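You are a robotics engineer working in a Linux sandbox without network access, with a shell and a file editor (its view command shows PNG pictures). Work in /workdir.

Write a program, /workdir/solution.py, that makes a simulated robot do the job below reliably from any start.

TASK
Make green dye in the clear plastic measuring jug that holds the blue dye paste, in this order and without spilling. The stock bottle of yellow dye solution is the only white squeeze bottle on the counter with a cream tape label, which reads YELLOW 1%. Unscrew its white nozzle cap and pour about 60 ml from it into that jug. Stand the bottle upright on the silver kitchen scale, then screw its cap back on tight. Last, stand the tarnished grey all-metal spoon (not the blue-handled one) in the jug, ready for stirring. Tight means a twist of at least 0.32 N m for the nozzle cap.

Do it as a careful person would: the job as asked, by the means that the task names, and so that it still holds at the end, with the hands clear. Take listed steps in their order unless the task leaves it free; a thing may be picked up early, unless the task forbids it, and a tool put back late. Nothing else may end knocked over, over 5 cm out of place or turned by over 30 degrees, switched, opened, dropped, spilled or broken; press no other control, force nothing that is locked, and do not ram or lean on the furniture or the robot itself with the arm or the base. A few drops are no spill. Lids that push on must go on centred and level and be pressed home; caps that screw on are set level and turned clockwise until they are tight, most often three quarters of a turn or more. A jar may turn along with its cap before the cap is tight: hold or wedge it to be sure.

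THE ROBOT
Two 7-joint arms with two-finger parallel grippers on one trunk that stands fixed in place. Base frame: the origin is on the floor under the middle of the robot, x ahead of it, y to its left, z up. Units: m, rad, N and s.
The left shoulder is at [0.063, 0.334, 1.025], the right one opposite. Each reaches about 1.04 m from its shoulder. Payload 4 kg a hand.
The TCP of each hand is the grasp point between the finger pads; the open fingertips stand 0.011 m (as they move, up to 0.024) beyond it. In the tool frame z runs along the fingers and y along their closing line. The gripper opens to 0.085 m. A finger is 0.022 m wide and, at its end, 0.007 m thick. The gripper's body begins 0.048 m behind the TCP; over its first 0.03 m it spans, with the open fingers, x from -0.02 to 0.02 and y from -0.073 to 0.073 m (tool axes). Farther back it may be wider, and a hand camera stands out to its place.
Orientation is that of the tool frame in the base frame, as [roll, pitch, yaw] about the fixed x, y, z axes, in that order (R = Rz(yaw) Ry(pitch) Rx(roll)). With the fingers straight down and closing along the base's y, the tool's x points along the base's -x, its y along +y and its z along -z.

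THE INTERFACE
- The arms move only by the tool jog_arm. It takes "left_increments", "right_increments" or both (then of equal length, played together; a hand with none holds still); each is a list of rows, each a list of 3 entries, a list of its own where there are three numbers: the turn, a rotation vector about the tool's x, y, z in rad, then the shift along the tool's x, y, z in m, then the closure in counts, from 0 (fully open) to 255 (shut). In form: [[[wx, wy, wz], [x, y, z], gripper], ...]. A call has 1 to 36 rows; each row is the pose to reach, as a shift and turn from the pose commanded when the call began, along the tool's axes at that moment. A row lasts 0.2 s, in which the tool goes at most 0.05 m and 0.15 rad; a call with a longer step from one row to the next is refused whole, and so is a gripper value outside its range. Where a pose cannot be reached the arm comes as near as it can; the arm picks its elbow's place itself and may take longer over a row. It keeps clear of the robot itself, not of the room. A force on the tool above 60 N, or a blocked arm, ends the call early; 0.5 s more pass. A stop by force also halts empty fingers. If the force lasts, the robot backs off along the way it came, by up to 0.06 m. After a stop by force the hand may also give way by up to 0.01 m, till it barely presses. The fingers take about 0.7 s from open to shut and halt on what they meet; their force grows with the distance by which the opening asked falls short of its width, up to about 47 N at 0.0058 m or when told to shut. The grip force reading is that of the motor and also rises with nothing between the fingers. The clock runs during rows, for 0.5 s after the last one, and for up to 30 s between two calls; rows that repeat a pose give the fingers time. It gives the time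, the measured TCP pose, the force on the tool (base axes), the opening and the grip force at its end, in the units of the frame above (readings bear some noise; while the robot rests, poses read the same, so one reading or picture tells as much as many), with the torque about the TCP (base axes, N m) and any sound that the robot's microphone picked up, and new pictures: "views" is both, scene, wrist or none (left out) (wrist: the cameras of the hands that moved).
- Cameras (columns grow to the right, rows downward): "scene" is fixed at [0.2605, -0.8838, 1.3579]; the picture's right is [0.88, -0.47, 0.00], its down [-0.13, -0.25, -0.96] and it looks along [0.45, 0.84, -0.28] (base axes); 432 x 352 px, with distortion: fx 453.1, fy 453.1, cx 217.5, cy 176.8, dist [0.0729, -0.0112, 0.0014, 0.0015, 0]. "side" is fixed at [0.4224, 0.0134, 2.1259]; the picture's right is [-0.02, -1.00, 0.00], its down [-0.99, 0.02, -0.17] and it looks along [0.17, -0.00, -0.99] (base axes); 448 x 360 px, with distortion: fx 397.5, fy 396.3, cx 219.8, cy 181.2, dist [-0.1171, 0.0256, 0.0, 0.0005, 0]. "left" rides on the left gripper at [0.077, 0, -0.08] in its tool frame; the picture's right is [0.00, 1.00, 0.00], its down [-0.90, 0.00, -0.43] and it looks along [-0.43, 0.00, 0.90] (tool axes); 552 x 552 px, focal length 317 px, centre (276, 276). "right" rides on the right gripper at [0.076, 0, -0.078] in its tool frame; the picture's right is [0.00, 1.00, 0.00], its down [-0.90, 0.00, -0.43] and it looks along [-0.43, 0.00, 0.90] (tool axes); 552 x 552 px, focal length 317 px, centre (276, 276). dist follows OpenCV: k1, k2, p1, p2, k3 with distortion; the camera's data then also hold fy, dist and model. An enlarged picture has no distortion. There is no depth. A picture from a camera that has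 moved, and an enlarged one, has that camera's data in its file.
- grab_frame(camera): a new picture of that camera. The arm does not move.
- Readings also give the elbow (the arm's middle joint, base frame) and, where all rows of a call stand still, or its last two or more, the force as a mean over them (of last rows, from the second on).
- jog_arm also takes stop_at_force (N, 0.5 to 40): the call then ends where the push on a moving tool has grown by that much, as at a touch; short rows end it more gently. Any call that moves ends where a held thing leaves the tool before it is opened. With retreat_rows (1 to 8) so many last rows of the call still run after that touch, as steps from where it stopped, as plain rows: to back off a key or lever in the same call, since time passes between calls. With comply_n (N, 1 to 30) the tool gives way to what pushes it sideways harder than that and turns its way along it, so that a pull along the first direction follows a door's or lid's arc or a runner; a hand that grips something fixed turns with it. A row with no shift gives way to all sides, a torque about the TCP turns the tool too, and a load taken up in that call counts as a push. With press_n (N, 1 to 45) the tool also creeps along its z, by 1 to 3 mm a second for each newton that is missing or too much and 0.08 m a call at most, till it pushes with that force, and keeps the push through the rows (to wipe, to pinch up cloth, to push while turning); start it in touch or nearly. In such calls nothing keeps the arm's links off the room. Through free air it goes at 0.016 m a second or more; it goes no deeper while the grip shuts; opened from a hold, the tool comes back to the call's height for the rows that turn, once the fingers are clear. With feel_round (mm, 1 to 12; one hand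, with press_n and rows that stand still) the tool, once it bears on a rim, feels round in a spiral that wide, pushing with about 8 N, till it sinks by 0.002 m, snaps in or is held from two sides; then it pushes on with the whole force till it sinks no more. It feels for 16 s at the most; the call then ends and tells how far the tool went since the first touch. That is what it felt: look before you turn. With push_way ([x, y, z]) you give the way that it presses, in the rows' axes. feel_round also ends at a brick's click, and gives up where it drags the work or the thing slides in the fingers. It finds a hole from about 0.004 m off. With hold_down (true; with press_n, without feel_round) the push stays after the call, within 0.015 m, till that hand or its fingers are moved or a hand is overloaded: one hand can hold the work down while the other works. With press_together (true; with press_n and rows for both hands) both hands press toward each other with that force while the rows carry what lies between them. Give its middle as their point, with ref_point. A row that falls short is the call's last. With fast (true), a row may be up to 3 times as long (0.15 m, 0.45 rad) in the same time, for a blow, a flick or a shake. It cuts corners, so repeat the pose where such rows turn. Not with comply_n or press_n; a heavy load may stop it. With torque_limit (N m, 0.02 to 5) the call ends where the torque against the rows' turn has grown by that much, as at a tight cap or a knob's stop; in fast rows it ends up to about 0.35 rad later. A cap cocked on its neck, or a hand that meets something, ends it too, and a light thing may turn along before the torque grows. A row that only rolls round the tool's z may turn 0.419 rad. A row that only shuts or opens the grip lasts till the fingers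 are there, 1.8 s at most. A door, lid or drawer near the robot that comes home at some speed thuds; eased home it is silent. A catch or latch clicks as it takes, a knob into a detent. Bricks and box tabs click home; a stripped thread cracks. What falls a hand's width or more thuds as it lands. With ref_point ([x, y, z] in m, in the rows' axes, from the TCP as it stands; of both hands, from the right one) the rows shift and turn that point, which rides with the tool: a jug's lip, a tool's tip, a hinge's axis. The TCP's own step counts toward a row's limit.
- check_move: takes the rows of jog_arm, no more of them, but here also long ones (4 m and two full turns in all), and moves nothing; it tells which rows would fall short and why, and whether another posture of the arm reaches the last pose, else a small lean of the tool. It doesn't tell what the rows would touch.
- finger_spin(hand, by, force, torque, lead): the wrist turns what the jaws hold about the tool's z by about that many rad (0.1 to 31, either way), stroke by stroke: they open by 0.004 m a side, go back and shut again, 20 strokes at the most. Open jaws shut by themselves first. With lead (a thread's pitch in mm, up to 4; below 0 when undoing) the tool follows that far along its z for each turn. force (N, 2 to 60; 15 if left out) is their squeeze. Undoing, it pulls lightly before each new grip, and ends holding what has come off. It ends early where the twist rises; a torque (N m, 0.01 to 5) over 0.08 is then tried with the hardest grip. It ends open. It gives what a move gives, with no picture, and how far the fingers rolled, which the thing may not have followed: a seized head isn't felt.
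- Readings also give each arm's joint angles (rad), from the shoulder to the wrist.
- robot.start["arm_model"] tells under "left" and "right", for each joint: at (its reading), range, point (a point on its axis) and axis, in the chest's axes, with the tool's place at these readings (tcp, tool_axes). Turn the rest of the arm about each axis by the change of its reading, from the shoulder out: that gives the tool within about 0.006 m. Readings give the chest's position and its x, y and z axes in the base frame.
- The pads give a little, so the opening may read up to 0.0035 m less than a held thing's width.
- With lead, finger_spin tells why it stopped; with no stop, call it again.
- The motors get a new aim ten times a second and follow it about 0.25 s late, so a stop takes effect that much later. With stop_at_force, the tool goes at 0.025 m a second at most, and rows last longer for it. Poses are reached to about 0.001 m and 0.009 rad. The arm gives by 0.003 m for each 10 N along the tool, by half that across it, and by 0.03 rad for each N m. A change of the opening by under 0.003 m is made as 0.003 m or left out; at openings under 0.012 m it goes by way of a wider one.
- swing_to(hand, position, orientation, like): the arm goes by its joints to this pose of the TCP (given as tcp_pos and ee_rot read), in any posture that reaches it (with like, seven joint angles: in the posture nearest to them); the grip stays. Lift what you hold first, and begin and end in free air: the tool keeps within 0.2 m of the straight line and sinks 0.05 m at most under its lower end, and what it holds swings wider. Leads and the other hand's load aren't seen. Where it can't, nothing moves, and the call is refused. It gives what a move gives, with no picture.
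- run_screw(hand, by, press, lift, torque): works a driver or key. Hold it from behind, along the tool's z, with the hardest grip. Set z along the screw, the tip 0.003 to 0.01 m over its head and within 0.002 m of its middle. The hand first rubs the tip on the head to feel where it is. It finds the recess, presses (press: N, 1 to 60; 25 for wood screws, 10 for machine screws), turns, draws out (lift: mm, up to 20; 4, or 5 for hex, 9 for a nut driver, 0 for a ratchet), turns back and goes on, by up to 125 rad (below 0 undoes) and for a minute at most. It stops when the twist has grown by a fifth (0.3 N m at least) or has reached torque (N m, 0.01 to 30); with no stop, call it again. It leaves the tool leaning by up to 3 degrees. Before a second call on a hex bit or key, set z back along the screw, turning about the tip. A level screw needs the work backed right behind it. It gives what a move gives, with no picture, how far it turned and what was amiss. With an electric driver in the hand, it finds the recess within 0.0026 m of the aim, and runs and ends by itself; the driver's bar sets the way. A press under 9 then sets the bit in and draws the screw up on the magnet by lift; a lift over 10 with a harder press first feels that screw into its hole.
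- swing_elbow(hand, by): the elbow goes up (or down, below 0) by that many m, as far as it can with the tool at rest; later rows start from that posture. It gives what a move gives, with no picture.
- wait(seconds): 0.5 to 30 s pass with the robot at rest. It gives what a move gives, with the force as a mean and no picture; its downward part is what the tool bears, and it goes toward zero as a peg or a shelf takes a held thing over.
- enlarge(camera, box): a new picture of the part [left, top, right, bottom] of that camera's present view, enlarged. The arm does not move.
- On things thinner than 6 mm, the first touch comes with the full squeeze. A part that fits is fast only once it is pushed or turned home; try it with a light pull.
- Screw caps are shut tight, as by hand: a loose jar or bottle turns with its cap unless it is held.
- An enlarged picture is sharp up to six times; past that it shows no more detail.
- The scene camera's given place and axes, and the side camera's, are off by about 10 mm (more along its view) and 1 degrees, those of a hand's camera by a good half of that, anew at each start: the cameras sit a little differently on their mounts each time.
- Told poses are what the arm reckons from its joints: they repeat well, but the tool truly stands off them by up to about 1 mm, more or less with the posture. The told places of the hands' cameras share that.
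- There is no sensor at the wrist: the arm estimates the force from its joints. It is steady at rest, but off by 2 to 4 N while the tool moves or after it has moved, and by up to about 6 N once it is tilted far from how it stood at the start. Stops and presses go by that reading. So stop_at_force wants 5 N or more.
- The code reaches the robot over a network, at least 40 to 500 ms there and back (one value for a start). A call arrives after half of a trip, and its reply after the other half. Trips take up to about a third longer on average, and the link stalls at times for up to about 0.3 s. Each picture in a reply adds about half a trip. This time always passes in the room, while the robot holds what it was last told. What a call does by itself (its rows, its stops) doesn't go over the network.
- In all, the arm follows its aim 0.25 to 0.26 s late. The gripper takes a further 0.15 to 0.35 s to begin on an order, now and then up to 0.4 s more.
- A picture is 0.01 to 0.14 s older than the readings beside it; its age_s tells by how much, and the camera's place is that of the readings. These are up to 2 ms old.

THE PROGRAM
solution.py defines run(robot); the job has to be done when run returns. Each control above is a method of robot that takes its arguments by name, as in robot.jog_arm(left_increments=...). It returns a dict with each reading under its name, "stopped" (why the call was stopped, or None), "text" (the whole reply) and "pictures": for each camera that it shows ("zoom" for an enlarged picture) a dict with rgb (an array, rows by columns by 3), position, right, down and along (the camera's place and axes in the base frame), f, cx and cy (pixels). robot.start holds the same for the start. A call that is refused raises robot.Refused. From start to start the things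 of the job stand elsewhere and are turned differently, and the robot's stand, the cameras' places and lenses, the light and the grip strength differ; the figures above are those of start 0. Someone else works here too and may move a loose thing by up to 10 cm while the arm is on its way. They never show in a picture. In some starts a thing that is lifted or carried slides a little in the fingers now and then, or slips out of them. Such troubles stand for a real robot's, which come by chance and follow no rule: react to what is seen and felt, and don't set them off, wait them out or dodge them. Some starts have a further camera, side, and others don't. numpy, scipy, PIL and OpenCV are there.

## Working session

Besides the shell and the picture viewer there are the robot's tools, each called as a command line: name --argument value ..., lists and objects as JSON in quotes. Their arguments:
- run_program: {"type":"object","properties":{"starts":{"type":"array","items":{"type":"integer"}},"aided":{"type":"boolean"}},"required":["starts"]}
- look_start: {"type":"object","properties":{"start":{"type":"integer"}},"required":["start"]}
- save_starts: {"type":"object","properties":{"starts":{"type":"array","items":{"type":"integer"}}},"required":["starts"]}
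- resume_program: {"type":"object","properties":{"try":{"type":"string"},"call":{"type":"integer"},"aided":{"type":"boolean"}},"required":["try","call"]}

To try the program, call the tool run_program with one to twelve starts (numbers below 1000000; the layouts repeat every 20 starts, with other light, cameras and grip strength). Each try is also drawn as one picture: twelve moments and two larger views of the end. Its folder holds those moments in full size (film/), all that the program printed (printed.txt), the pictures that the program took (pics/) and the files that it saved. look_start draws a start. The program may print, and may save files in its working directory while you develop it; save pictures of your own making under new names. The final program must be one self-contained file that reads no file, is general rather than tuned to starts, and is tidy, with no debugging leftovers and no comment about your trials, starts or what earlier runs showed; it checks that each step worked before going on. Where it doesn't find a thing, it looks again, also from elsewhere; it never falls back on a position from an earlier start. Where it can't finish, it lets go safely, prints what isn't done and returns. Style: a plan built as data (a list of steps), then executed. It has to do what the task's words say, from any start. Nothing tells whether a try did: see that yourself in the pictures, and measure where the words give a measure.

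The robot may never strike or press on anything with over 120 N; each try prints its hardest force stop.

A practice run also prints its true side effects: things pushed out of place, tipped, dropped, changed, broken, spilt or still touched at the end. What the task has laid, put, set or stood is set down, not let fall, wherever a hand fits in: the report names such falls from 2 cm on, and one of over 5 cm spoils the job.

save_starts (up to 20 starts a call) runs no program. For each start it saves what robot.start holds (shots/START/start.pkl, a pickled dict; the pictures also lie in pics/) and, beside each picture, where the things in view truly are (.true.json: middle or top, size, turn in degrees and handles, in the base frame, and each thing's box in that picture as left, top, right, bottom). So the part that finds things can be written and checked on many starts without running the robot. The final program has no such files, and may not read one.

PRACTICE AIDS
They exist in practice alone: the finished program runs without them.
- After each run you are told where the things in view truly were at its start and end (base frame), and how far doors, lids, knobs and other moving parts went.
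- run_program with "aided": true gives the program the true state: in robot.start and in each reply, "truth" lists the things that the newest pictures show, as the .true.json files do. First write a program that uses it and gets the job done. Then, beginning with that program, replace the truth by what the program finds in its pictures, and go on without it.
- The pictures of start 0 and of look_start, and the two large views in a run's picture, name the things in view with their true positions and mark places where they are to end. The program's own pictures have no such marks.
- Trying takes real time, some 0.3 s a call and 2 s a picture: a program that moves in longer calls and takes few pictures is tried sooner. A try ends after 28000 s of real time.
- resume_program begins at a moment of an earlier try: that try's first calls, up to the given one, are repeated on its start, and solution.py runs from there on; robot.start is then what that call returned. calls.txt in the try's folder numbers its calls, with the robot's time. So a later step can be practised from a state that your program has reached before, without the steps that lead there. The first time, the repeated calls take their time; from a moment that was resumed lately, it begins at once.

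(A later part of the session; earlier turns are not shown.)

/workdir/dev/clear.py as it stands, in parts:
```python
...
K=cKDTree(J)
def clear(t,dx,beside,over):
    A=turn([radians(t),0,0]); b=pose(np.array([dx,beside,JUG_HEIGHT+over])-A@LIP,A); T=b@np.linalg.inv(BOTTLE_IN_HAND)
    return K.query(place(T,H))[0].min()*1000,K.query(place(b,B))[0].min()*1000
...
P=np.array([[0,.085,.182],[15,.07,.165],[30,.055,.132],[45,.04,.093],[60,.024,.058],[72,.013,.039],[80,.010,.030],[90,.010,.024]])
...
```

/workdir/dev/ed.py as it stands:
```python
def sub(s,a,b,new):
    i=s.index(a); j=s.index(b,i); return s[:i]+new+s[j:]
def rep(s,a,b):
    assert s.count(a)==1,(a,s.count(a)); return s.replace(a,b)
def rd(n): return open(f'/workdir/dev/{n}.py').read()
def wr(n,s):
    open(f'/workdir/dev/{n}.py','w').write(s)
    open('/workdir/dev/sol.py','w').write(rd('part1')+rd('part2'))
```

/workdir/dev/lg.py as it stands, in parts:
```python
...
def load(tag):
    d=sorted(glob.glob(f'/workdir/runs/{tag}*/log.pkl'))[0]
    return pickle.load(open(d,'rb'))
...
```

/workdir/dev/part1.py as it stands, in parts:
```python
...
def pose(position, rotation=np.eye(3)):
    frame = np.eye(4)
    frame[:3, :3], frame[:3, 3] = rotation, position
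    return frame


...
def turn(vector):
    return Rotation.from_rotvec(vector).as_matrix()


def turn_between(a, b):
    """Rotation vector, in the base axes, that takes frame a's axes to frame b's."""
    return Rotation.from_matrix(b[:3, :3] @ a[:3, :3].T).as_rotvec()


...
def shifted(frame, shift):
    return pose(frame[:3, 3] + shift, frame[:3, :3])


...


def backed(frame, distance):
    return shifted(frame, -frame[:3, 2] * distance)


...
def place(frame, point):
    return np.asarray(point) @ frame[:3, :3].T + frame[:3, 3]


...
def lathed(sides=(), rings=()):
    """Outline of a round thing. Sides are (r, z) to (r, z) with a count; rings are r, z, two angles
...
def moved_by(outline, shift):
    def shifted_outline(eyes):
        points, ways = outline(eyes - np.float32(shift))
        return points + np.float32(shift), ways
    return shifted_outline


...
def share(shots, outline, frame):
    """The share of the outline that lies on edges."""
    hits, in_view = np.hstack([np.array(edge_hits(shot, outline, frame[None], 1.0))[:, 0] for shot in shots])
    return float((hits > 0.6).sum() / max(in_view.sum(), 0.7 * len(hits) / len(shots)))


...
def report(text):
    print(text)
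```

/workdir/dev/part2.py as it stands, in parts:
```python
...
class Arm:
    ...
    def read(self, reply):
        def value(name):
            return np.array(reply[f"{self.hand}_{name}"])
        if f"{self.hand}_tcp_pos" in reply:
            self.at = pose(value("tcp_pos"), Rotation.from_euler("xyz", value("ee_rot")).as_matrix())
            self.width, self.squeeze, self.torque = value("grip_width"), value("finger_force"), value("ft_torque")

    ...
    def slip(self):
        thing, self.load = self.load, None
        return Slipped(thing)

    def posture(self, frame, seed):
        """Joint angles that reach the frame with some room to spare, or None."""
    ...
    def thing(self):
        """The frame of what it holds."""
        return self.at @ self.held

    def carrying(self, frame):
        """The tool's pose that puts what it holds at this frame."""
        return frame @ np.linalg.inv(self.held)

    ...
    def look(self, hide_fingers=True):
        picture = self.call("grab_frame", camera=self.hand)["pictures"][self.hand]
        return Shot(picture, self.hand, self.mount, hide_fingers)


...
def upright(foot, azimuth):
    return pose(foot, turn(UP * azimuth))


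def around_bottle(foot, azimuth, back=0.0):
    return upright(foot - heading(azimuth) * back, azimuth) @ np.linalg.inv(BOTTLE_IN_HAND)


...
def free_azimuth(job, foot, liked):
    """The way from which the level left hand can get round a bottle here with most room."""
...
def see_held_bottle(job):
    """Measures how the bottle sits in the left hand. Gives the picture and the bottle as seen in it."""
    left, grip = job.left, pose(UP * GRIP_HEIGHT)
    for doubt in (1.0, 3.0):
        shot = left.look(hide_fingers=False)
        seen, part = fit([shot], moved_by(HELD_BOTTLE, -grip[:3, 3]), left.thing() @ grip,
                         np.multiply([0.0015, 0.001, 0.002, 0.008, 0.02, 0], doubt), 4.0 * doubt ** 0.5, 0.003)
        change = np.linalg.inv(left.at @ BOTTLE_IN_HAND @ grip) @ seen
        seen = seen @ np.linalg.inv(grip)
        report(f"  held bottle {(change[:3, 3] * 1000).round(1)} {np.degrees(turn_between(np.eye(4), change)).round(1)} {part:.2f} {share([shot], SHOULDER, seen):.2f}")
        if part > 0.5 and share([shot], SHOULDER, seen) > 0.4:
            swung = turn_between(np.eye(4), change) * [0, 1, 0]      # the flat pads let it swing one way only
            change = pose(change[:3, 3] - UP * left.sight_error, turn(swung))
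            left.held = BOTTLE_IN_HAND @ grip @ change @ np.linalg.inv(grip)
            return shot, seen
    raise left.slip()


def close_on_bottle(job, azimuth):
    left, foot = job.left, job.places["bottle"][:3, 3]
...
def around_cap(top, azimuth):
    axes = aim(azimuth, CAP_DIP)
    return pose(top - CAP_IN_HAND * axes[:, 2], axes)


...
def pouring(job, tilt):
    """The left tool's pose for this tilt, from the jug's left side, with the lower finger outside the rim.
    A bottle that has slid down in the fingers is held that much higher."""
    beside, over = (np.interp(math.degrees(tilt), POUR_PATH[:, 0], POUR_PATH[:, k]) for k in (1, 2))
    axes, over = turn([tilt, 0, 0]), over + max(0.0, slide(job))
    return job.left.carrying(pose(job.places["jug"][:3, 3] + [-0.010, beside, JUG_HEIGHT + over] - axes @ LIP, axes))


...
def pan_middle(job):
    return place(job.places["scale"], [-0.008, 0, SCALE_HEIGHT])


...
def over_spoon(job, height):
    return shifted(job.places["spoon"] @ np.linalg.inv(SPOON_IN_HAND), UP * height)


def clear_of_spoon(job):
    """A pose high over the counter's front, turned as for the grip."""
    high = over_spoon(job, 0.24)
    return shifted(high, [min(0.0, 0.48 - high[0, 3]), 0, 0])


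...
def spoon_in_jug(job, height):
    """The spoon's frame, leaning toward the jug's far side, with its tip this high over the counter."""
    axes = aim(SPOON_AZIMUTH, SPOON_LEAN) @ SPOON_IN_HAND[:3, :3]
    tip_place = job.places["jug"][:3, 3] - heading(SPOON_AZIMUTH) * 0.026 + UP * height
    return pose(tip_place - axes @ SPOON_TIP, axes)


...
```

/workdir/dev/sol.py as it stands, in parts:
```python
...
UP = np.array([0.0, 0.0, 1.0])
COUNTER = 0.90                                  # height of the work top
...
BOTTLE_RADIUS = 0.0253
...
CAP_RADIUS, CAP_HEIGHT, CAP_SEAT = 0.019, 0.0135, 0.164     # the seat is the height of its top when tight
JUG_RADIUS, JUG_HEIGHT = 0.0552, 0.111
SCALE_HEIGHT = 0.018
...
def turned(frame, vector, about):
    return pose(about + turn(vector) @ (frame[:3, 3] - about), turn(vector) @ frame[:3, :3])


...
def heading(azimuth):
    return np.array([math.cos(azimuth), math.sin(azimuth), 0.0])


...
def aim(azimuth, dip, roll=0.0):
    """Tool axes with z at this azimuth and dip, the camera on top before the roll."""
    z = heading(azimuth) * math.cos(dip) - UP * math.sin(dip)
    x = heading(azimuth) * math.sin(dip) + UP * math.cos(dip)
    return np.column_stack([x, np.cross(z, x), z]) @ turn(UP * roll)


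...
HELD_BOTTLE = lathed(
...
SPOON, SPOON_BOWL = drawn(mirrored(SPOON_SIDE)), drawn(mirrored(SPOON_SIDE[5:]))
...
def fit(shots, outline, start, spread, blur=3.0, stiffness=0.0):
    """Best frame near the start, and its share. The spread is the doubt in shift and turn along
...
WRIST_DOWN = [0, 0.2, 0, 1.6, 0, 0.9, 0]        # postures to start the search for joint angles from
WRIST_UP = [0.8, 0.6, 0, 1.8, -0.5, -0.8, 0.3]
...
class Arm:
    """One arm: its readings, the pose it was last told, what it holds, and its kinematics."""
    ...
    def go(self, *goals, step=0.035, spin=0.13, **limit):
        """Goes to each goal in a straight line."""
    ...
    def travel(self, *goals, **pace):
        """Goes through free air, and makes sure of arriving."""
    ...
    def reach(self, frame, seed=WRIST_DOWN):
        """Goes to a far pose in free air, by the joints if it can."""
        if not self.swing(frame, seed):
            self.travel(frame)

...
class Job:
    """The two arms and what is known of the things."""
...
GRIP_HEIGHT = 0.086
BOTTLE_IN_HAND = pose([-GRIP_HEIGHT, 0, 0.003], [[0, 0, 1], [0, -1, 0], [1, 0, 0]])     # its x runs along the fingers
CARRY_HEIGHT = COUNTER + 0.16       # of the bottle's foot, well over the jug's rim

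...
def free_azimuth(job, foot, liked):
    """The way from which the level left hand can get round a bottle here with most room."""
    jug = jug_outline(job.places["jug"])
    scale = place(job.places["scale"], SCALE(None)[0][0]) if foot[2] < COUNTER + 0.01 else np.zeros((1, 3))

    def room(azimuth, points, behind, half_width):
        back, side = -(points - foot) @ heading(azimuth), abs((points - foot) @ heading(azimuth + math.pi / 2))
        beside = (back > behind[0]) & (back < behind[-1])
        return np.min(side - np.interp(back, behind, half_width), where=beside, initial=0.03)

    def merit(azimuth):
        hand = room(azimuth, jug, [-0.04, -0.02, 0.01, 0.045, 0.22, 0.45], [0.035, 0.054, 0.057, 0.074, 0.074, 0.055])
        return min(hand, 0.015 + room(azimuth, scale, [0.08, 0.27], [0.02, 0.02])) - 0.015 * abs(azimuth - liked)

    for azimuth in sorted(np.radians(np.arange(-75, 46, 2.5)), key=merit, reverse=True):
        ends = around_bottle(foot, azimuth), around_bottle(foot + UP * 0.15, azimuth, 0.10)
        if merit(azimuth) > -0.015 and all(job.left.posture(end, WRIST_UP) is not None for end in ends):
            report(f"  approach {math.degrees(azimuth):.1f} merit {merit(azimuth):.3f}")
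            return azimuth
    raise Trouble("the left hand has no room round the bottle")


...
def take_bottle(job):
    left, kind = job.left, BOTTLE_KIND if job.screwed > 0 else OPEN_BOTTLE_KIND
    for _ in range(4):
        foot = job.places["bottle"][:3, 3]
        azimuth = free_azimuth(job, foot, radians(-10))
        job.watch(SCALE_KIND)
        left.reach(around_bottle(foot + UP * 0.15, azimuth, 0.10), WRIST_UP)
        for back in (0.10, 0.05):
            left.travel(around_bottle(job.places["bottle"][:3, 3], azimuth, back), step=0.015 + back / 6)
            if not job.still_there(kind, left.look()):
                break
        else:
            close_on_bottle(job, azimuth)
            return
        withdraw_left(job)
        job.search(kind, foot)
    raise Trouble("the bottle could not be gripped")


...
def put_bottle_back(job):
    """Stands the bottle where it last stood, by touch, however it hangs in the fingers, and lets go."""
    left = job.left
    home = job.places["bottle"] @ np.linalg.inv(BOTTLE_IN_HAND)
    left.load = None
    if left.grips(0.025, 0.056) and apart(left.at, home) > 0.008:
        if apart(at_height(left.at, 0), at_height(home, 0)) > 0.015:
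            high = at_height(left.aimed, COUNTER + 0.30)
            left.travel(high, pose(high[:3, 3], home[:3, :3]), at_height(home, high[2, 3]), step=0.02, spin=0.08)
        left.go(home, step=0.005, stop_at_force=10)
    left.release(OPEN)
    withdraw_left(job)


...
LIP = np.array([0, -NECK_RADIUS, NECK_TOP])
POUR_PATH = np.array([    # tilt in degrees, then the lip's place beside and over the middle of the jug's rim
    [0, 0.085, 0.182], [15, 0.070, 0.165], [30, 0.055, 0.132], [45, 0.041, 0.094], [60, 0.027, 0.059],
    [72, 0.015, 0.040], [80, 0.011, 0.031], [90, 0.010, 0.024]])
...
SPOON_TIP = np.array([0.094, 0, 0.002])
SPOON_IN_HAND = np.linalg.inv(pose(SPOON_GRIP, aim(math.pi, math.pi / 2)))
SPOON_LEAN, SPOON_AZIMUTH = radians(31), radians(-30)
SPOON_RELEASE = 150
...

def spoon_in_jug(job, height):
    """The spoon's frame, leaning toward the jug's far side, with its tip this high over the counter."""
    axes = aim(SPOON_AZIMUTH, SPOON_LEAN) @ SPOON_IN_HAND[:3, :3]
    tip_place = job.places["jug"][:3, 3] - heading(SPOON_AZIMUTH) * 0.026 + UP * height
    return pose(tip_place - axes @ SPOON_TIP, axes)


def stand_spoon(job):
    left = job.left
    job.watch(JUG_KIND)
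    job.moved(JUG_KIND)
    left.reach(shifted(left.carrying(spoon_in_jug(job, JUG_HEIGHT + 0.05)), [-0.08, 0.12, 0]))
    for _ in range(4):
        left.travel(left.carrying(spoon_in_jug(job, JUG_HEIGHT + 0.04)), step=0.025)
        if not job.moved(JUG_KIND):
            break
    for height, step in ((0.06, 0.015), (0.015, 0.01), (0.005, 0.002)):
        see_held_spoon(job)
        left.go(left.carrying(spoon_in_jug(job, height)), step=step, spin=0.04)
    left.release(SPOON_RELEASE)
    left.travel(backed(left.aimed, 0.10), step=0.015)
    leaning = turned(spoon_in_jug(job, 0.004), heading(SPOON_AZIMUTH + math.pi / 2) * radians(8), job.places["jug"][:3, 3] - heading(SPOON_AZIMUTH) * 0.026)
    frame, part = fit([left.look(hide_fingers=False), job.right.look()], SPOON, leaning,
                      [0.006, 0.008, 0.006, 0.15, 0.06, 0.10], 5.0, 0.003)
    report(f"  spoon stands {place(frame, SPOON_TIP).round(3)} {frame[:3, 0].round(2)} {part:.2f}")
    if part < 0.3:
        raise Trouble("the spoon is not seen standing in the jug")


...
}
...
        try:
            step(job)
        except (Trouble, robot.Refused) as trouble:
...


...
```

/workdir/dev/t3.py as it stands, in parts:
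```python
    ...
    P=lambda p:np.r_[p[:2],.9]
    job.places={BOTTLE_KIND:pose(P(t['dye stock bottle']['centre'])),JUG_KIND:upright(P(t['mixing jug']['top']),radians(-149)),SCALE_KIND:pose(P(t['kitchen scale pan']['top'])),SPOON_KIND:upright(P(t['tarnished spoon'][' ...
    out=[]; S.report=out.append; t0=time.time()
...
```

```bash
    ("screw its cap on tight", screw_cap_on),
    ("let go of the bottle", let_go_of_bottle),
    ("pick up the grey spoon", take_spoon),
    ("stand the spoon in the jug", stand_spoon),
    ("take the hands clear", clear_hands),
]
AFTER_A_SLIP = {
    "bottle": [("set the bottle down", put_bottle_back), ("take hold of the stock bottle", take_bottle)],
    "cap": [("look for the cap", find_cap_again), ("unscrew its cap", unscrew_cap)],
    "spoon": [("look for the spoon", find_spoon_again), ("pick up the grey spoon", take_spoon)],
}
GIVING_UP = [free_right_from_bottle, free_left, lay_cap_down, clear_hands]
MOST_SLIPS = 6


def give_up(job, robot):
    for step in GIVING_UP:
        try:
            step(job)
        except (Trouble, robot.Refused) as trouble:
            print(f"while letting go: {trouble}")


def run(robot):
    job, steps, slips = Job(robot), list(PLAN), 0
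    while steps:
        what, step = steps[0]
        print(what)
        try:
            step(job)
            steps.pop(0)
        except (Trouble, robot.Refused) as trouble:
            print(f"stopped: {trouble}")
            if not isinstance(trouble, Slipped) or slips == MOST_SLIPS:
                give_up(job, robot)
                print("not done: " + "; ".join(what for what, _ in steps))
                return
            slips, remedy = slips + 1, AFTER_A_SLIP[trouble.thing]
            steps = remedy + [entry for entry in steps if entry not in remedy]
    print(f"done, with about {job.poured:.0f} ml poured")
EOF
python - <<'E'
from ed import *
s=rd('part1')
s=rep(s,'''    """A step cannot be finished."""
''','''    """A step cannot be finished."""


class Slipped(Trouble):
    """A thing has left the fingers, or has slid too far in them."""

    def __init__(self, thing):
        super().__init__(f"the {thing} has slipped")
        self.thing = thing
''')
s=rep(s,'''def turned(frame''','''def at_height(frame, height):
    return shifted(frame, UP * (height - frame[2, 3]))


def backed(frame, distance):
    return shifted(frame, -frame[:3, 2] * distance)


def turned(frame''')
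s=sub(s,'HELD_BOTTLE = lathed(','OPEN_NECK =','''SHOULDER_SIDES = [((0.0240, 0.1423), (0.0180, 0.1458), 6), ((NECK_RADIUS, 0.151), (NECK_RADIUS, 0.161), 4)]
NECK_RINGS = [(NECK_RADIUS, NECK_TOP, -80, 80, 8), (0.0177, 0.1484, -75, 75, 8)]
SHOULDER = lathed(SHOULDER_SIDES[:1] + [((BOTTLE_RADIUS, 0.128), (BOTTLE_RADIUS, 0.138), 2)])
HELD_BOTTLE = lathed(
    sides=[((BOTTLE_RADIUS, 0.100), (BOTTLE_RADIUS, 0.136), 12), ((BOTTLE_RADIUS, 0.020), (BOTTLE_RADIUS, 0.060), 6)]
    + SHOULDER_SIDES, rings=NECK_RINGS)
OPEN_BOTTLE = lathed(
    sides=[((BOTTLE_RADIUS, 0.005), (BOTTLE_RADIUS, 0.137), 14), ((NECK_RADIUS, 0.151), (NECK_RADIUS, 0.161), 2)],
    rings=[(0.0248, 0.001, -75, 75, 10), (0.0155, NECK_TOP, -180, 180, 12)])
''')
s=sub(s,'BOTTLE_KIND = Kind(','def spout_turned','''BOTTLE_VIEWS = [("left", -30, 45, 0.42), ("left", -85, 48, 0.42), ("right", 70, 48, 0.42), ("right", 10, 45, 0.42)]
BOTTLE_KIND = Kind("bottle", STANDING_BOTTLE, round_things, 0.5, is_stock_bottle, 0.06, BOTTLE_VIEWS)
OPEN_BOTTLE_KIND = Kind("bottle", OPEN_BOTTLE, round_things, 0.5, is_stock_bottle, 0.06, BOTTLE_VIEWS)
JUG_KIND = Kind("jug", JUG, round_things, 0.4, is_paste_jug, 0.05,
                [("right", 55, 45, 0.42), ("right", 30, 55, 0.42), ("right", 70, 50, 0.46)])
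SCALE_KIND = Kind("scale", SCALE, flat_things, 0.55, is_scale, 0.02,
                  [("right", 30, 55, 0.42), ("right", 5, 60, 0.40), ("right", 50, 55, 0.44)])
SPOON_KIND = Kind("spoon", SPOON, flat_things, 0.55, is_grey_spoon, 0.0,
                  [("left", 0, 70, 0.40), ("left", -35, 68, 0.40), ("left", 35, 68, 0.40)])


''')
wr('part1',s)
w=rd('wrap')
w=rep(w,"        line=f'{len(p.log):3d}","        if not t: return\n        line=f'{len(p.log):3d}")
w=rep(w,"job.places[sol.SCALE_KIND]","job.places['scale']")
open('wrap.py','w').write(w)
E
cat > /tmp/hb.py <<'E'
import sys; sys.path.insert(0,'/workdir/dev')
from lg import *
import sol,re
from sol import *
grip=pose(UP*GRIP_HEIGHT)
TOP=lathed(SHOULDER_SIDES,NECK_RINGS)
for tag in ['015_start3','015_start4','016_start7','016_start8','016_start9','016_start10','016_start11','016_start19']:
    L,m,G=shots_of(tag,sol); out=[]
    for l in load(tag)['lines']:
        if 'held bottle' in l:
            c=int(l.split()[0]); sh=Shot(G[c][1],'left',m['left'],False); T=tool(L,c,'left',sol)
            seen,part=fit([sh],moved_by(HELD_BOTTLE,-grip[:3,3]),T@BOTTLE_IN_HAND@grip,[0.0015, 0.001, 0.002, 0.008, 0.02, 0],4.0,.003)
            s=seen@np.linalg.inv(grip)
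            # pretend a big slide: start the fit 25 / 45 mm too high
            f=[]
            for d in (.02,.045):
                s2,p2=fit([sh],moved_by(HELD_BOTTLE,-grip[:3,3]),T@BOTTLE_IN_HAND@pose(UP*d)@grip,np.multiply([0.0015, 0.001, 0.002, 0.008, 0.02, 0],3),7.0,.003); s2=s2@np.linalg.inv(grip)
                f.append(f'{p2:.2f}/{share([sh],SHOULDER,s2):.2f}/{share([sh],TOP,s2):.2f}@{apart(s,s2)*1000:.0f}')
            out.append(f'{c} {part:.2f}/{share([sh],SHOULDER,s):.2f}/{share([sh],TOP,s):.2f} [{" ".join(f)}]')
    print(tag,*out,sep='\n   ')
E
python /tmp/hb.py
```

```text
015_start3
   29 0.67/0.69/0.67 [0.47/0.19/0.19@20 0.34/0.00/0.00@45]
   72 0.71/0.50/0.61 [0.69/0.50/0.58@0 0.20/0.00/0.00@59]
   74 0.81/0.75/0.67 [0.81/0.75/0.67@0 0.24/0.00/0.00@68]
   80 0.69/0.50/0.61 [0.68/0.50/0.58@0 0.20/0.00/0.00@58]
   85 0.69/0.69/0.64 [0.69/0.69/0.64@0 0.31/0.00/0.04@35]
   87 0.72/0.69/0.67 [0.72/0.69/0.67@0 0.40/0.00/0.00@51]
   95 0.75/0.69/0.69 [0.75/0.69/0.69@0 0.38/0.00/0.00@51]
   102 0.67/0.75/0.53 [0.67/0.75/0.53@0 0.30/0.00/0.00@55]
   104 0.79/0.75/0.75 [0.79/0.75/0.75@0 0.36/0.18/0.00@57]
   110 0.78/0.75/0.72 [0.76/0.69/0.69@1 0.42/0.18/0.00@57]
   116 0.74/0.75/0.64 [0.51/0.25/0.19@1 0.40/0.14/0.00@55]
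   122 0.79/0.75/0.75 [0.53/0.25/0.22@1 0.40/0.12/0.00@54]
   128 0.72/0.69/0.61 [0.68/0.56/0.53@0 0.32/0.09/0.00@56]
015_start4
   31 0.75/0.69/0.72 [0.40/0.00/0.11@17 0.34/0.00/0.00@47]
   74 0.69/0.50/0.58 [0.71/0.50/0.58@0 0.30/0.00/0.00@31]
   76 0.76/0.69/0.61 [0.76/0.69/0.61@0 0.28/0.09/0.00@49]
   82 0.67/0.50/0.50 [0.67/0.50/0.50@0 0.30/0.00/0.00@36]
   87 0.67/0.50/0.58 [0.67/0.50/0.58@0 0.28/0.12/0.08@42]
   89 0.68/0.62/0.58 [0.68/0.62/0.58@0 0.24/0.00/0.00@48]
   97 0.67/0.56/0.58 [0.67/0.56/0.58@0 0.38/0.00/0.00@52]
   104 0.58/0.50/0.42 [0.58/0.50/0.42@0 0.36/0.09/0.00@46]
   106 0.68/0.50/0.58 [0.68/0.50/0.58@0 0.36/0.27/0.00@55]
   112 0.68/0.50/0.50 [0.51/0.19/0.17@1 0.40/0.18/0.00@56]
   118 0.69/0.50/0.58 [0.57/0.44/0.28@2 0.40/0.18/0.00@51]
   124 0.71/0.56/0.58 [0.64/0.31/0.39@2 0.38/0.18/0.00@55]
   130 0.69/0.56/0.53 [0.68/0.44/0.53@0 0.36/0.09/0.00@56]
016_start7
   29 0.75/0.69/0.75 [0.75/0.69/0.75@0 0.30/0.00/0.00@41]
   65 0.76/0.81/0.78 [0.76/0.81/0.78@0 0.16/0.00/0.00@60]
   67 0.86/0.94/0.81 [0.86/0.94/0.81@0 0.38/0.06/0.04@40]
   73 0.75/0.75/0.75 [0.76/0.81/0.78@0 0.18/0.00/0.00@61]
   75 0.76/0.81/0.78 [0.76/0.81/0.78@0 0.18/0.00/0.00@60]
   80 0.58/0.38/0.50 [0.49/0.44/0.28@4 0.32/0.09/0.00@49]
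   82 0.58/0.19/0.50 [0.50/0.38/0.28@1 0.27/0.00/0.00@47]
   90 0.76/0.88/0.75 [0.76/0.88/0.75@0 0.35/0.19/0.15@33]
016_start8
   29 0.71/0.69/0.61 [0.74/0.69/0.64@0 0.30/0.00/0.00@42]
   65 0.85/0.94/0.94 [0.85/0.94/0.94@0 0.49/0.25/0.22@2]
   67 0.88/1.00/0.83 [0.88/1.00/0.83@0 0.40/0.00/0.00@27]
   73 0.74/0.94/0.92 [0.74/0.94/0.92@0 0.39/0.25/0.14@2]
   78 0.81/0.94/0.83 [0.81/0.94/0.83@0 0.36/0.00/0.00@28]
   80 0.81/0.88/0.75 [0.47/0.25/0.14@1 0.30/0.00/0.00@51]
   88 0.79/0.88/0.72 [0.43/0.12/0.08@2 0.28/0.09/0.00@46]
016_start9
   29 0.86/1.00/0.94 [0.85/1.00/0.94@0 0.39/0.00/0.00@28]
   65 0.88/0.94/0.92 [0.86/0.94/0.92@0 0.22/0.00/0.00@44]
   67 0.90/1.00/0.86 [0.90/1.00/0.86@0 0.40/0.00/0.00@28]
   73 0.86/0.94/0.92 [0.86/0.94/0.92@0 0.22/0.00/0.00@44]
   78 0.76/1.00/0.83 [0.79/1.00/0.86@0 0.48/0.00/0.00@28]
   80 0.78/0.88/0.81 [0.78/0.88/0.81@0 0.30/0.00/0.00@55]
   88 0.83/0.88/0.86 [0.82/0.88/0.83@0 0.30/0.00/0.00@54]
016_start10
   29 0.76/0.75/0.75 [0.53/0.12/0.25@15 0.28/0.00/0.00@39]
   65 0.75/0.75/0.75 [0.75/0.75/0.75@0 0.50/0.38/0.22@3]
   67 0.86/0.94/0.78 [0.86/0.94/0.78@0 0.38/0.12/0.08@35]
   73 0.68/0.50/0.56 [0.68/0.50/0.56@0 0.50/0.31/0.19@2]
   78 0.71/0.62/0.67 [0.58/0.50/0.33@2 0.36/0.09/0.00@47]
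   80 0.71/0.69/0.64 [0.71/0.69/0.64@0 0.36/0.09/0.00@50]
   88 0.75/0.69/0.72 [0.76/0.69/0.72@0 0.34/0.09/0.00@50]
016_start11
   29 0.72/1.00/0.86 [0.31/0.06/0.00@11 0.32/0.00/0.00@38]
   65 0.81/0.94/0.86 [0.81/0.94/0.86@0 0.20/0.00/0.00@55]
   67 0.88/1.00/0.86 [0.88/1.00/0.86@0 0.42/0.38/0.20@35]
   73 0.76/0.75/0.81 [0.81/0.88/0.86@1 0.20/0.00/0.00@54]
   78 0.75/0.81/0.75 [0.75/0.81/0.75@1 0.46/0.82/0.24@41]
   80 0.78/0.94/0.83 [0.78/0.94/0.83@0 0.22/0.00/0.00@39]
   88 0.85/0.94/0.86 [0.83/0.94/0.86@0 0.37/0.06/0.12@27]
016_start19
   29 0.83/1.00/0.83 [0.83/1.00/0.83@0 0.30/0.00/0.00@36]
   65 0.86/0.88/0.86 [0.86/0.88/0.86@0 0.53/0.25/0.22@4]
   67 0.83/0.94/0.78 [0.83/0.94/0.78@0 0.34/0.19/0.12@31]
   73 0.74/0.81/0.83 [0.75/0.81/0.83@0 0.51/0.25/0.22@5]
   78 0.82/0.94/0.81 [0.82/0.94/0.81@0 0.37/0.06/0.04@30]
   80 0.83/1.00/0.81 [0.43/0.25/0.03@3 0.34/0.00/0.00@52]
   88 0.86/0.94/0.83 [0.44/0.19/0.06@1 0.36/0.00/0.00@43]
```

```bash
cd /workdir/dev && python - <<'E'
from ed import *
s=rd('part1')
s=rep(s,"SHOULDER = lathed(SHOULDER_SIDES[:1] + [((BOTTLE_RADIUS, 0.128), (BOTTLE_RADIUS, 0.138), 2)])","SHOULDER = lathed(SHOULDER_SIDES, NECK_RINGS)")
wr('part1',s)
s=rd('part2')
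s=sub(s,'    left, grip = job.left, pose(UP * GRIP_HEIGHT)\n','    raise left.slip()\n\n\ndef close_on','''    left, grip = job.left, pose(UP * GRIP_HEIGHT)
    seen = left.thing()
    for doubt in (1.0, 3.0, 1.0):
        shot = left.look(hide_fingers=False)
        middle, part = fit([shot], moved_by(HELD_BOTTLE, -grip[:3, 3]), seen @ grip,
                           np.multiply([0.0015, 0.001, 0.002, 0.008, 0.02, 0], doubt), 4.0 * doubt ** 0.5, 0.003)
        seen, change = middle @ np.linalg.inv(grip), np.linalg.inv(left.at @ BOTTLE_IN_HAND @ grip) @ middle
        report(f"  held bottle {(change[:3, 3] * 1000).round(1)} {np.degrees(turn_between(np.eye(4), change)).round(1)} {part:.2f} {share([shot], SHOULDER, seen):.2f}")
        if part > 0.5 and share([shot], SHOULDER, seen) > 0.33:
            swung = turn_between(np.eye(4), change) * [0, 1, 0]      # the flat pads let it swing one way only
            change = pose(change[:3, 3] - UP * left.sight_error, turn(swung))
            left.held = BOTTLE_IN_HAND @ grip @ change @ np.linalg.inv(grip)
            return shot, seen
''')
wr('part2',s)
c=open('clear.py').read()
c=c[:c.index("def clear(")]+'''def clear(t,s):
    b,o=[np.interp(t,POUR_PATH[:,0],POUR_PATH[:,k]) for k in (1,2)]
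    A=turn([radians(t),0,0]); B_=pose(np.array([-.01,b,JUG_HEIGHT+o+s])-A@LIP,A); T=B_@np.linalg.inv(BOTTLE_IN_HAND@pose(-UP*s))
    return K.query(place(T,H))[0].min()*1000,K.query(place(B_,B))[0].min()*1000
for s in (0,.006,.012): print(s,[np.round(clear(t,s)).astype(int).tolist() for t in range(0,91,6)])
'''
open('clear.py','w').write(c)
t=open('t3.py').read()
t=t[:t.index("    job.places=")]+'''    job.places={'bottle':pose(P(t['dye stock bottle']['centre'])),'jug':upright(P(t['mixing jug']['top']),radians(-149)),'scale':pose(P(t['kitchen scale pan']['top'])),'spoon':upright(P(t['tarnished spoon']['centre']),radians(t['tarnished spoon']['yaw']))}
    out=[]; S.report=out.append; t0=time.time()
    foot=job.places['bottle'][:3,3]; az=free_azimuth(job,foot,radians(-10)); az2=free_azimuth(job,pan_middle(job),radians(-40))
    L,Rr=job.left,job.right; L.held=BOTTLE_IN_HAND
    chk={'stage':L.posture(at_height(around_bottle(foot,az),1.2),WRIST_UP),'p0':L.posture(at_height(pouring(job,0),1.2),WRIST_UP),'p85':L.posture(pouring(job,1.5),WRIST_UP),'over':L.posture(L.carrying(at_height(upright(pan_middle(job),az2),CARRY_HEIGHT)),WRIST_UP),
      'sp':L.posture(clear_of_spoon(job),WRIST_DOWN),'sp1':L.posture(over_spoon(job,.1),WRIST_DOWN),'sp0':L.posture(over_spoon(job,0),WRIST_DOWN)}
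    for h in (.151,.005): chk[f'spj{h}']=L.posture(spoon_in_jug(job,h)@np.linalg.inv(SPOON_IN_HAND),WRIST_DOWN)
    chk['spjs']=L.posture(shifted(spoon_in_jug(job,.161)@np.linalg.inv(SPOON_IN_HAND),[-.08,.12,0]),WRIST_DOWN)
    chk['spjb']=L.posture(backed(spoon_in_jug(job,.005)@np.linalg.inv(SPOON_IN_HAND),.1),WRIST_DOWN)
    g=around_cap(place(job.places["scale"], [-0.045, -0.05, SCALE_HEIGHT + CAP_HEIGHT]),radians(45))
    chk['lay']=Rr.posture(g,WRIST_DOWN); chk['layb']=Rr.posture(backed(g,.22),WRIST_DOWN)
    print(s,[o[11:] for o in out],'fail',[k for k,v in chk.items() if v is None],round(time.time()-t0,1))
    if s in(0,3):
        for k in chk: print('   ',k,chk[k])
'''
open('t3.py','w').write(t)
E
python clear.py; python t3.py
```

```text
0 [[86, 28], [77, 33], [70, 42], [60, 50], [48, 54], [37, 56], [29, 54], [24, 49], [18, 43], [14, 35], [14, 27], [12, 21], [13, 15], [15, 13], [17, 13], [18, 14]]
0.006 [[98, 32], [89, 36], [81, 44], [72, 52], [58, 57], [46, 58], [35, 57], [28, 53], [22, 47], [14, 40], [11, 32], [11, 27], [7, 21], [8, 19], [10, 19], [12, 20]]
0.012 [[110, 37], [101, 39], [93, 46], [83, 54], [69, 59], [56, 61], [43, 61], [33, 57], [26, 52], [19, 45], [11, 37], [7, 32], [6, 27], [7, 25], [7, 25], [9, 26]]
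0 ['-10.0 merit 0.030', '-40.0 merit 0.030'] fail [] 0.0
    stage [ 1.02  0.88  0.23  1.01 -1.38 -0.7   1.1 ]
    p0 [ 0.88  0.34  0.17  2.01 -0.92 -0.97  0.56]
    p85 [ 1.16  0.76  0.54  2.12 -0.8  -1.08  1.48]
    over [ 0.81  1.   -0.03  0.91 -0.37 -0.37  0.37]
    sp [-0.12  0.33  0.36  1.1  -0.11  1.73 -1.18]
    sp1 [-0.13  0.82  0.34  0.71 -0.25  1.65 -1.27]
    sp0 [-0.1   0.85  0.34  0.97 -0.26  1.36 -1.23]
    spj0.151 [ 0.41  0.37 -0.19  1.41  0.27  0.35 -0.23]
    spj0.005 [ 0.6   0.5   0.08  1.7   0.25 -0.09 -0.29]
    spjs [ 0.13  0.08 -0.24  1.75 -0.41  0.32  0.49]
    spjb [ 0.61  0.26  0.09  1.89  0.24 -0.03 -0.26]
    lay [-0.49  0.74 -0.28  1.29 -0.34  0.91  1.26]
    layb [-0.58  0.52 -0.1   1.02 -0.45  1.45  1.3 ]
1 ['12.5 merit 0.024', '-40.0 merit 0.030'] fail [] 0.0
2 ['-7.5 merit 0.029', '-40.0 merit 0.030'] fail [] 0.0
3 ['-10.0 merit 0.030', '-40.0 merit 0.030'] fail [] 0.0
    stage [ 1.21  0.66  0.14  1.44 -1.28 -0.99  0.93]
    p0 [ 1.06  0.22  0.1   2.2  -1.1  -1.17  0.62]
    p85 [ 1.32  0.69  0.44  2.32 -1.   -1.24  1.5 ]
    over [ 0.93  0.85 -0.03  1.25 -0.48 -0.58  0.43]
    sp [-0.05  0.3   0.32  1.14 -0.09  1.72 -1.23]
    sp1 [-0.03  0.51  0.32  1.27 -0.16  1.39 -1.23]
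    sp0 [-0.03  0.59  0.31  1.47 -0.19  1.11 -1.19]
    spj0.151 [ 0.5   0.18 -0.21  1.67  0.59  0.32 -0.62]
    spj0.005 [ 1.13  0.38  0.6   1.98  0.37 -0.2  -0.56]
    spjs [ 0.25 -0.15 -0.2   1.96 -0.26  0.31  0.26]
    spjb [ 0.65  0.09 -0.08  2.11  1.95  0.19 -2.06]
    lay [-0.59  0.54 -0.27  1.65 -0.48  0.8   1.46]
    layb [-0.63  0.3   0.02  1.35 -0.53  1.43  1.49]
4 ['20.0 merit 0.019', '-40.0 merit 0.030'] fail [] 0.0
5 ['-10.0 merit 0.030', '-40.0 merit 0.030'] fail [] 0.0
6 ['-10.0 merit 0.030', '-40.0 merit 0.030'] fail [] 0.0
7 ['-2.5 merit 0.022', '-40.0 merit 0.030'] fail [] 0.0
8 ['-10.0 merit 0.030', '-40.0 merit 0.030'] fail [] 0.0
9 ['-10.0 merit 0.030', '-40.0 merit 0.030'] fail [] 0.0
10 ['7.5 merit 0.018', '-40.0 merit 0.030'] fail [] 0.0
11 ['27.5 merit 0.020', '-40.0 merit 0.030'] fail [] 0.0
12 ['-7.5 merit 0.029', '-40.0 merit 0.030'] fail [] 0.0
13 ['12.5 merit 0.024', '-40.0 merit 0.030'] fail [] 0.0
14 ['-10.0 merit 0.030', '-40.0 merit 0.030'] fail [] 0.0
15 ['-5.0 merit 0.029', '-40.0 merit 0.030'] fail [] 0.0
16 ['7.5 merit 0.025', '-40.0 merit 0.030'] fail [] 0.0
17 ['0.0 merit 0.027', '-40.0 merit 0.030'] fail [] 0.0
18 ['7.5 merit 0.025', '-40.0 merit 0.030'] fail [] 0.0
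19 ['15.0 merit 0.014', '-40.0 merit 0.030'] fail ['stage'] 0.2
```

```bash
cd /workdir/dev && python - <<'E'
from ed import *
s=rd('part2')
s=rep(s,"        ends = around_bottle(foot, azimuth), around_bottle(foot + UP * 0.15, azimuth, 0.10)\n","        ends = around_bottle(foot, azimuth), around_bottle([*foot[:2], CARRY_HEIGHT], azimuth)\n")
s=rep(s,'''            high = at_height(left.aimed, COUNTER + 0.30)
            left.travel(high, pose(high[:3, 3], home[:3, :3]), at_height(home, high[2, 3]), step=0.02, spin=0.08)
''','''            high = at_height(left.aimed, COUNTER + 0.32)
            left.go(high, pose(high[:3, 3], home[:3, :3]), step=0.02, spin=0.08)
            left.travel(at_height(home, CARRY_HEIGHT + GRIP_HEIGHT), step=0.02)
''')
wr('part2',s)
E
sed -i "s/'stage':L.posture(at_height(around_bottle(foot,az),1.2),WRIST_UP)/'stage':L.posture(around_bottle(foot+UP*.15,az,.1),WRIST_UP)/" t3.py; python t3.py | grep merit
cat > /tmp/az.py <<'E'
import sys,pickle; sys.path.insert(0,'/workdir/dev')
import sol as S
from sol import *
np.set_printoptions(precision=2,suppress=True,linewidth=170)
class R: pass
r=R(); r.start=pickle.load(open(f'/workdir/shots/0/start.pkl','rb')); job=Job(r)
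for az in (-75,-60,-30,0,10):
    S.SPOON_AZIMUTH=radians(az); print(az)
    for j in ((.55,.03),(.55,-.07),(.65,-.07),(.65,.03)):
        job.places={'jug':pose([*j,.9])}; q=WRIST_DOWN; o=[]
        for h in (.16,.12,.08,.04,.005):
            q=job.left.posture(spoon_in_jug(job,h)@np.linalg.inv(SPOON_IN_HAND),q); o.append(q)
        print('  ',j,o[0],o[-1],np.array(o)[:,5])
E
python /tmp/az.py
```

```text
0 ['-10.0 merit 0.030', '-40.0 merit 0.030'] fail [] 0.0
1 ['12.5 merit 0.024', '-40.0 merit 0.030'] fail [] 0.0
2 ['-7.5 merit 0.029', '-40.0 merit 0.030'] fail [] 0.0
3 ['-10.0 merit 0.030', '-40.0 merit 0.030'] fail [] 0.0
4 ['20.0 merit 0.019', '-40.0 merit 0.030'] fail [] 0.0
5 ['-10.0 merit 0.030', '-40.0 merit 0.030'] fail [] 0.0
6 ['-10.0 merit 0.030', '-40.0 merit 0.030'] fail [] 0.0
7 ['-2.5 merit 0.022', '-40.0 merit 0.030'] fail [] 0.0
8 ['-10.0 merit 0.030', '-40.0 merit 0.030'] fail [] 0.0
9 ['-10.0 merit 0.030', '-40.0 merit 0.030'] fail [] 0.0
10 ['35.0 merit 0.018', '-40.0 merit 0.030'] fail ['stage'] 0.0
11 ['27.5 merit 0.020', '-40.0 merit 0.030'] fail [] 0.0
12 ['-7.5 merit 0.029', '-40.0 merit 0.030'] fail [] 0.0
13 ['12.5 merit 0.024', '-40.0 merit 0.030'] fail [] 0.0
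14 ['-10.0 merit 0.030', '-40.0 merit 0.030'] fail [] 0.0
15 ['-5.0 merit 0.029', '-40.0 merit 0.030'] fail [] 0.0
16 ['7.5 merit 0.025', '-40.0 merit 0.030'] fail [] 0.0
17 ['0.0 merit 0.027', '-40.0 merit 0.030'] fail [] 0.0
18 ['7.5 merit 0.025', '-40.0 merit 0.030'] fail [] 0.0
19 ['12.5 merit 0.012', '-40.0 merit 0.030'] fail [] 0.2
-75
   (0.55, 0.03) [-0.09  0.34 -0.38  1.44 -0.92  1.    1.44] [-0.15  0.52 -0.47  1.75 -1.15  0.72  1.93] [1.   0.92 0.85 0.78 0.72]
   (0.55, -0.07) [ 0.09  0.42 -0.47  1.34 -0.77  0.8   1.23] [-0.03  0.62 -0.66  1.65 -1.01  0.46  1.72] [0.8  0.72 0.63 0.54 0.46]
   (0.65, -0.07) [ 0.11  0.67 -0.5   0.94 -0.56  0.95  1.09] [ 0.    0.8  -0.63  1.28 -0.67  0.61  1.44] [0.95 0.85 0.76 0.68 0.61]
   (0.65, 0.03) [-0.09  0.6  -0.47  1.06 -0.7   1.06  1.28] [-0.16  0.74 -0.56  1.38 -0.82  0.76  1.65] [1.06 0.98 0.9  0.82 0.76]
-60
   (0.55, 0.03) [-0.02  0.22 -0.36  1.6  -0.93  0.72  1.29] [-0.15  0.43 -0.55  1.91 -1.48  0.43  2.06] [0.72 0.64 0.56 0.49 0.43]
   (0.55, -0.07) [ 0.18  0.32 -0.44  1.48 -0.66  0.52  0.95] [-0.11  0.63 -0.93  1.78 -0.92  0.01  1.51] [0.52 0.41 0.3  0.16 0.01]
   (0.65, -0.07) [ 0.15  0.55 -0.47  1.15 -0.47  0.65  0.86] [-0.    0.74 -0.71  1.46 -0.58  0.24  1.2 ] [0.65 0.54 0.44 0.33 0.24]
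   (0.65, 0.03) [-0.07  0.47 -0.46  1.27 -0.69  0.75  1.13] [-0.21  0.67 -0.69  1.58 -0.9   0.39  1.59] [0.75 0.66 0.57 0.47 0.39]
-30
   (0.55, 0.03) [ 0.33  0.11 -0.26  1.72  0.24  0.29 -0.24] [ 0.98  0.31  0.52  2.07  0.47 -0.26 -0.56] [ 0.29  0.17  0.03 -0.13 -0.26]
   (0.55, -0.07) [ 0.6   0.25 -0.22  1.54  0.73  0.43 -0.79] [ 0.79  0.41  0.03  1.86  2.17  0.25 -2.32] [0.43 0.32 0.21 0.09 0.25]
   (0.65, -0.07) [ 0.52  0.43 -0.17  1.28  0.41  0.43 -0.39] [ 0.78  0.56  0.24  1.6   0.52 -0.04 -0.66] [ 0.43  0.31  0.19  0.07 -0.04]
   (0.65, 0.03) [ 0.27  0.31 -0.24  1.46  0.04  0.34  0.04] [ 0.32  0.47 -0.16  1.77  0.07 -0.12  0.02] [ 0.34  0.22  0.1  -0.02 -0.12]
0
   (0.55, 0.03) [ 0.72  0.23 -0.17  1.58  1.09  0.88 -1.41] [ 0.79  0.39 -0.08  1.89  1.55  0.73 -2.06] [0.88 0.82 0.78 0.75 0.73]
   (0.55, -0.07) [ 0.91  0.41 -0.13  1.31  1.08  1.04 -1.42] [ 0.97  0.54 -0.03  1.62  1.36  0.84 -1.92] [1.04 0.98 0.92 0.88 0.84]
   (0.65, -0.07) [ 0.86  0.56  0.05  1.06  0.88  0.91 -1.17] [ 0.96  0.67  0.22  1.39  1.13  0.63 -1.65] [0.91 0.83 0.75 0.68 0.63]
   (0.65, 0.03) [ 0.74  0.39  0.08  1.35  0.89  0.73 -1.16] [ 0.91  0.53  0.33  1.66  1.34  0.43 -1.82] [0.73 0.64 0.57 0.49 0.43]
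10
   (0.55, 0.03) [ 0.81  0.3  -0.14  1.47  1.1   1.09 -1.52] [ 0.86  0.45 -0.07  1.78  1.39  0.91 -2.03] [1.09 1.03 0.98 0.94 0.91]
   (0.55, -0.07) [ 0.97  0.5  -0.11  1.17  1.08  1.24 -1.48] [ 1.    0.62 -0.04  1.49  1.25  1.04 -1.91] [1.24 1.18 1.12 1.07 1.04]
   (0.65, -0.07) [ 0.91  0.65  0.07  0.9   0.91  1.12 -1.25] [ 0.97  0.74  0.17  1.25  1.07  0.86 -1.66] [1.12 1.05 0.98 0.91 0.86]
   (0.65, 0.03) [ 0.8   0.46  0.09  1.24  0.94  0.93 -1.29] [ 0.89  0.59  0.23  1.55  1.22  0.68 -1.8 ] [0.93 0.86 0.79 0.73 0.68]
```

```bash
cd /workdir/dev && python - <<'E'
from ed import *
s=rd('part2')
s=rep(s,"        ends = around_bottle(foot, azimuth), around_bottle([*foot[:2], CARRY_HEIGHT], azimuth)\n",
"        high = np.r_[foot[:2], CARRY_HEIGHT]\n        ends = around_bottle(foot, azimuth), around_bottle(high, azimuth), around_bottle(high, azimuth, 0.10)\n")
s=rep(s,"CARRY_HEIGHT = COUNTER + 0.16 ","CARRY_HEIGHT = COUNTER + 0.15 ")
s=rep(s,"left.reach(around_bottle(foot + UP * 0.15, azimuth, 0.10), WRIST_UP)","left.reach(around_bottle(np.r_[foot[:2], CARRY_HEIGHT], azimuth, 0.10), WRIST_UP)")
s=rep(s,"radians(31), radians(-30)","radians(31), radians(-75)")
s=rep(s,"JUG_HEIGHT + 0.05)), [-0.08, 0.12, 0]))","JUG_HEIGHT + 0.05)), -0.13 * heading(SPOON_AZIMUTH)))")
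s=sub(s,"def spoon_in_jug","def stand_spoon",'''def spoon_in_jug(job, height, tilt=SPOON_LEAN):
    """The spoon's frame, leaning away from the hand, with its tip this high over the counter."""
    axes = aim(SPOON_AZIMUTH, tilt) @ SPOON_IN_HAND[:3, :3]
    tip_place = job.places["jug"][:3, 3] - heading(SPOON_AZIMUTH) * 0.027 + UP * height
    return pose(tip_place - axes @ SPOON_TIP, axes)


''')
s=sub(s,"    leaning = turned(","    report(f\"  spoon stands",'''    frame, part = fit([left.look(hide_fingers=False), job.right.look()], SPOON, spoon_in_jug(job, 0.004, radians(38)),
                      [0.006, 0.008, 0.006, 0.15, 0.06, 0.10], 5.0, 0.003)
''')
wr('part2',s)
E
sed -i "s/\[-.08,.12,0\]/-.13*heading(SPOON_AZIMUTH)/" t3.py; python t3.py | grep merit; python -m pyflakes sol.py 2>&1 | head
```

```text
0 ['-10.0 merit 0.030', '-40.0 merit 0.030'] fail [] 0.0
1 ['12.5 merit 0.024', '-40.0 merit 0.030'] fail [] 0.0
2 ['-7.5 merit 0.029', '-40.0 merit 0.030'] fail [] 0.0
3 ['-10.0 merit 0.030', '-40.0 merit 0.030'] fail [] 0.0
4 ['20.0 merit 0.019', '-40.0 merit 0.030'] fail [] 0.0
5 ['-10.0 merit 0.030', '-40.0 merit 0.030'] fail [] 0.0
6 ['-10.0 merit 0.030', '-40.0 merit 0.030'] fail [] 0.0
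7 ['-2.5 merit 0.022', '-40.0 merit 0.030'] fail [] 0.0
8 ['-10.0 merit 0.030', '-40.0 merit 0.030'] fail [] 0.0
9 ['-10.0 merit 0.030', '-40.0 merit 0.030'] fail [] 0.0
10 ['7.5 merit 0.018', '-40.0 merit 0.030'] fail [] 0.1
11 ['27.5 merit 0.020', '-40.0 merit 0.030'] fail [] 0.0
12 ['-7.5 merit 0.029', '-40.0 merit 0.030'] fail [] 0.0
13 ['12.5 merit 0.024', '-40.0 merit 0.030'] fail [] 0.0
14 ['-10.0 merit 0.030', '-40.0 merit 0.030'] fail [] 0.0
15 ['-5.0 merit 0.029', '-40.0 merit 0.030'] fail [] 0.0
16 ['7.5 merit 0.025', '-40.0 merit 0.030'] fail [] 0.0
17 ['0.0 merit 0.027', '-40.0 merit 0.030'] fail [] 0.0
18 ['7.5 merit 0.025', '-40.0 merit 0.030'] fail [] 0.0
19 ['12.5 merit 0.012', '-40.0 merit 0.030'] fail [] 0.2
python3.13: No module named pyflakes
```

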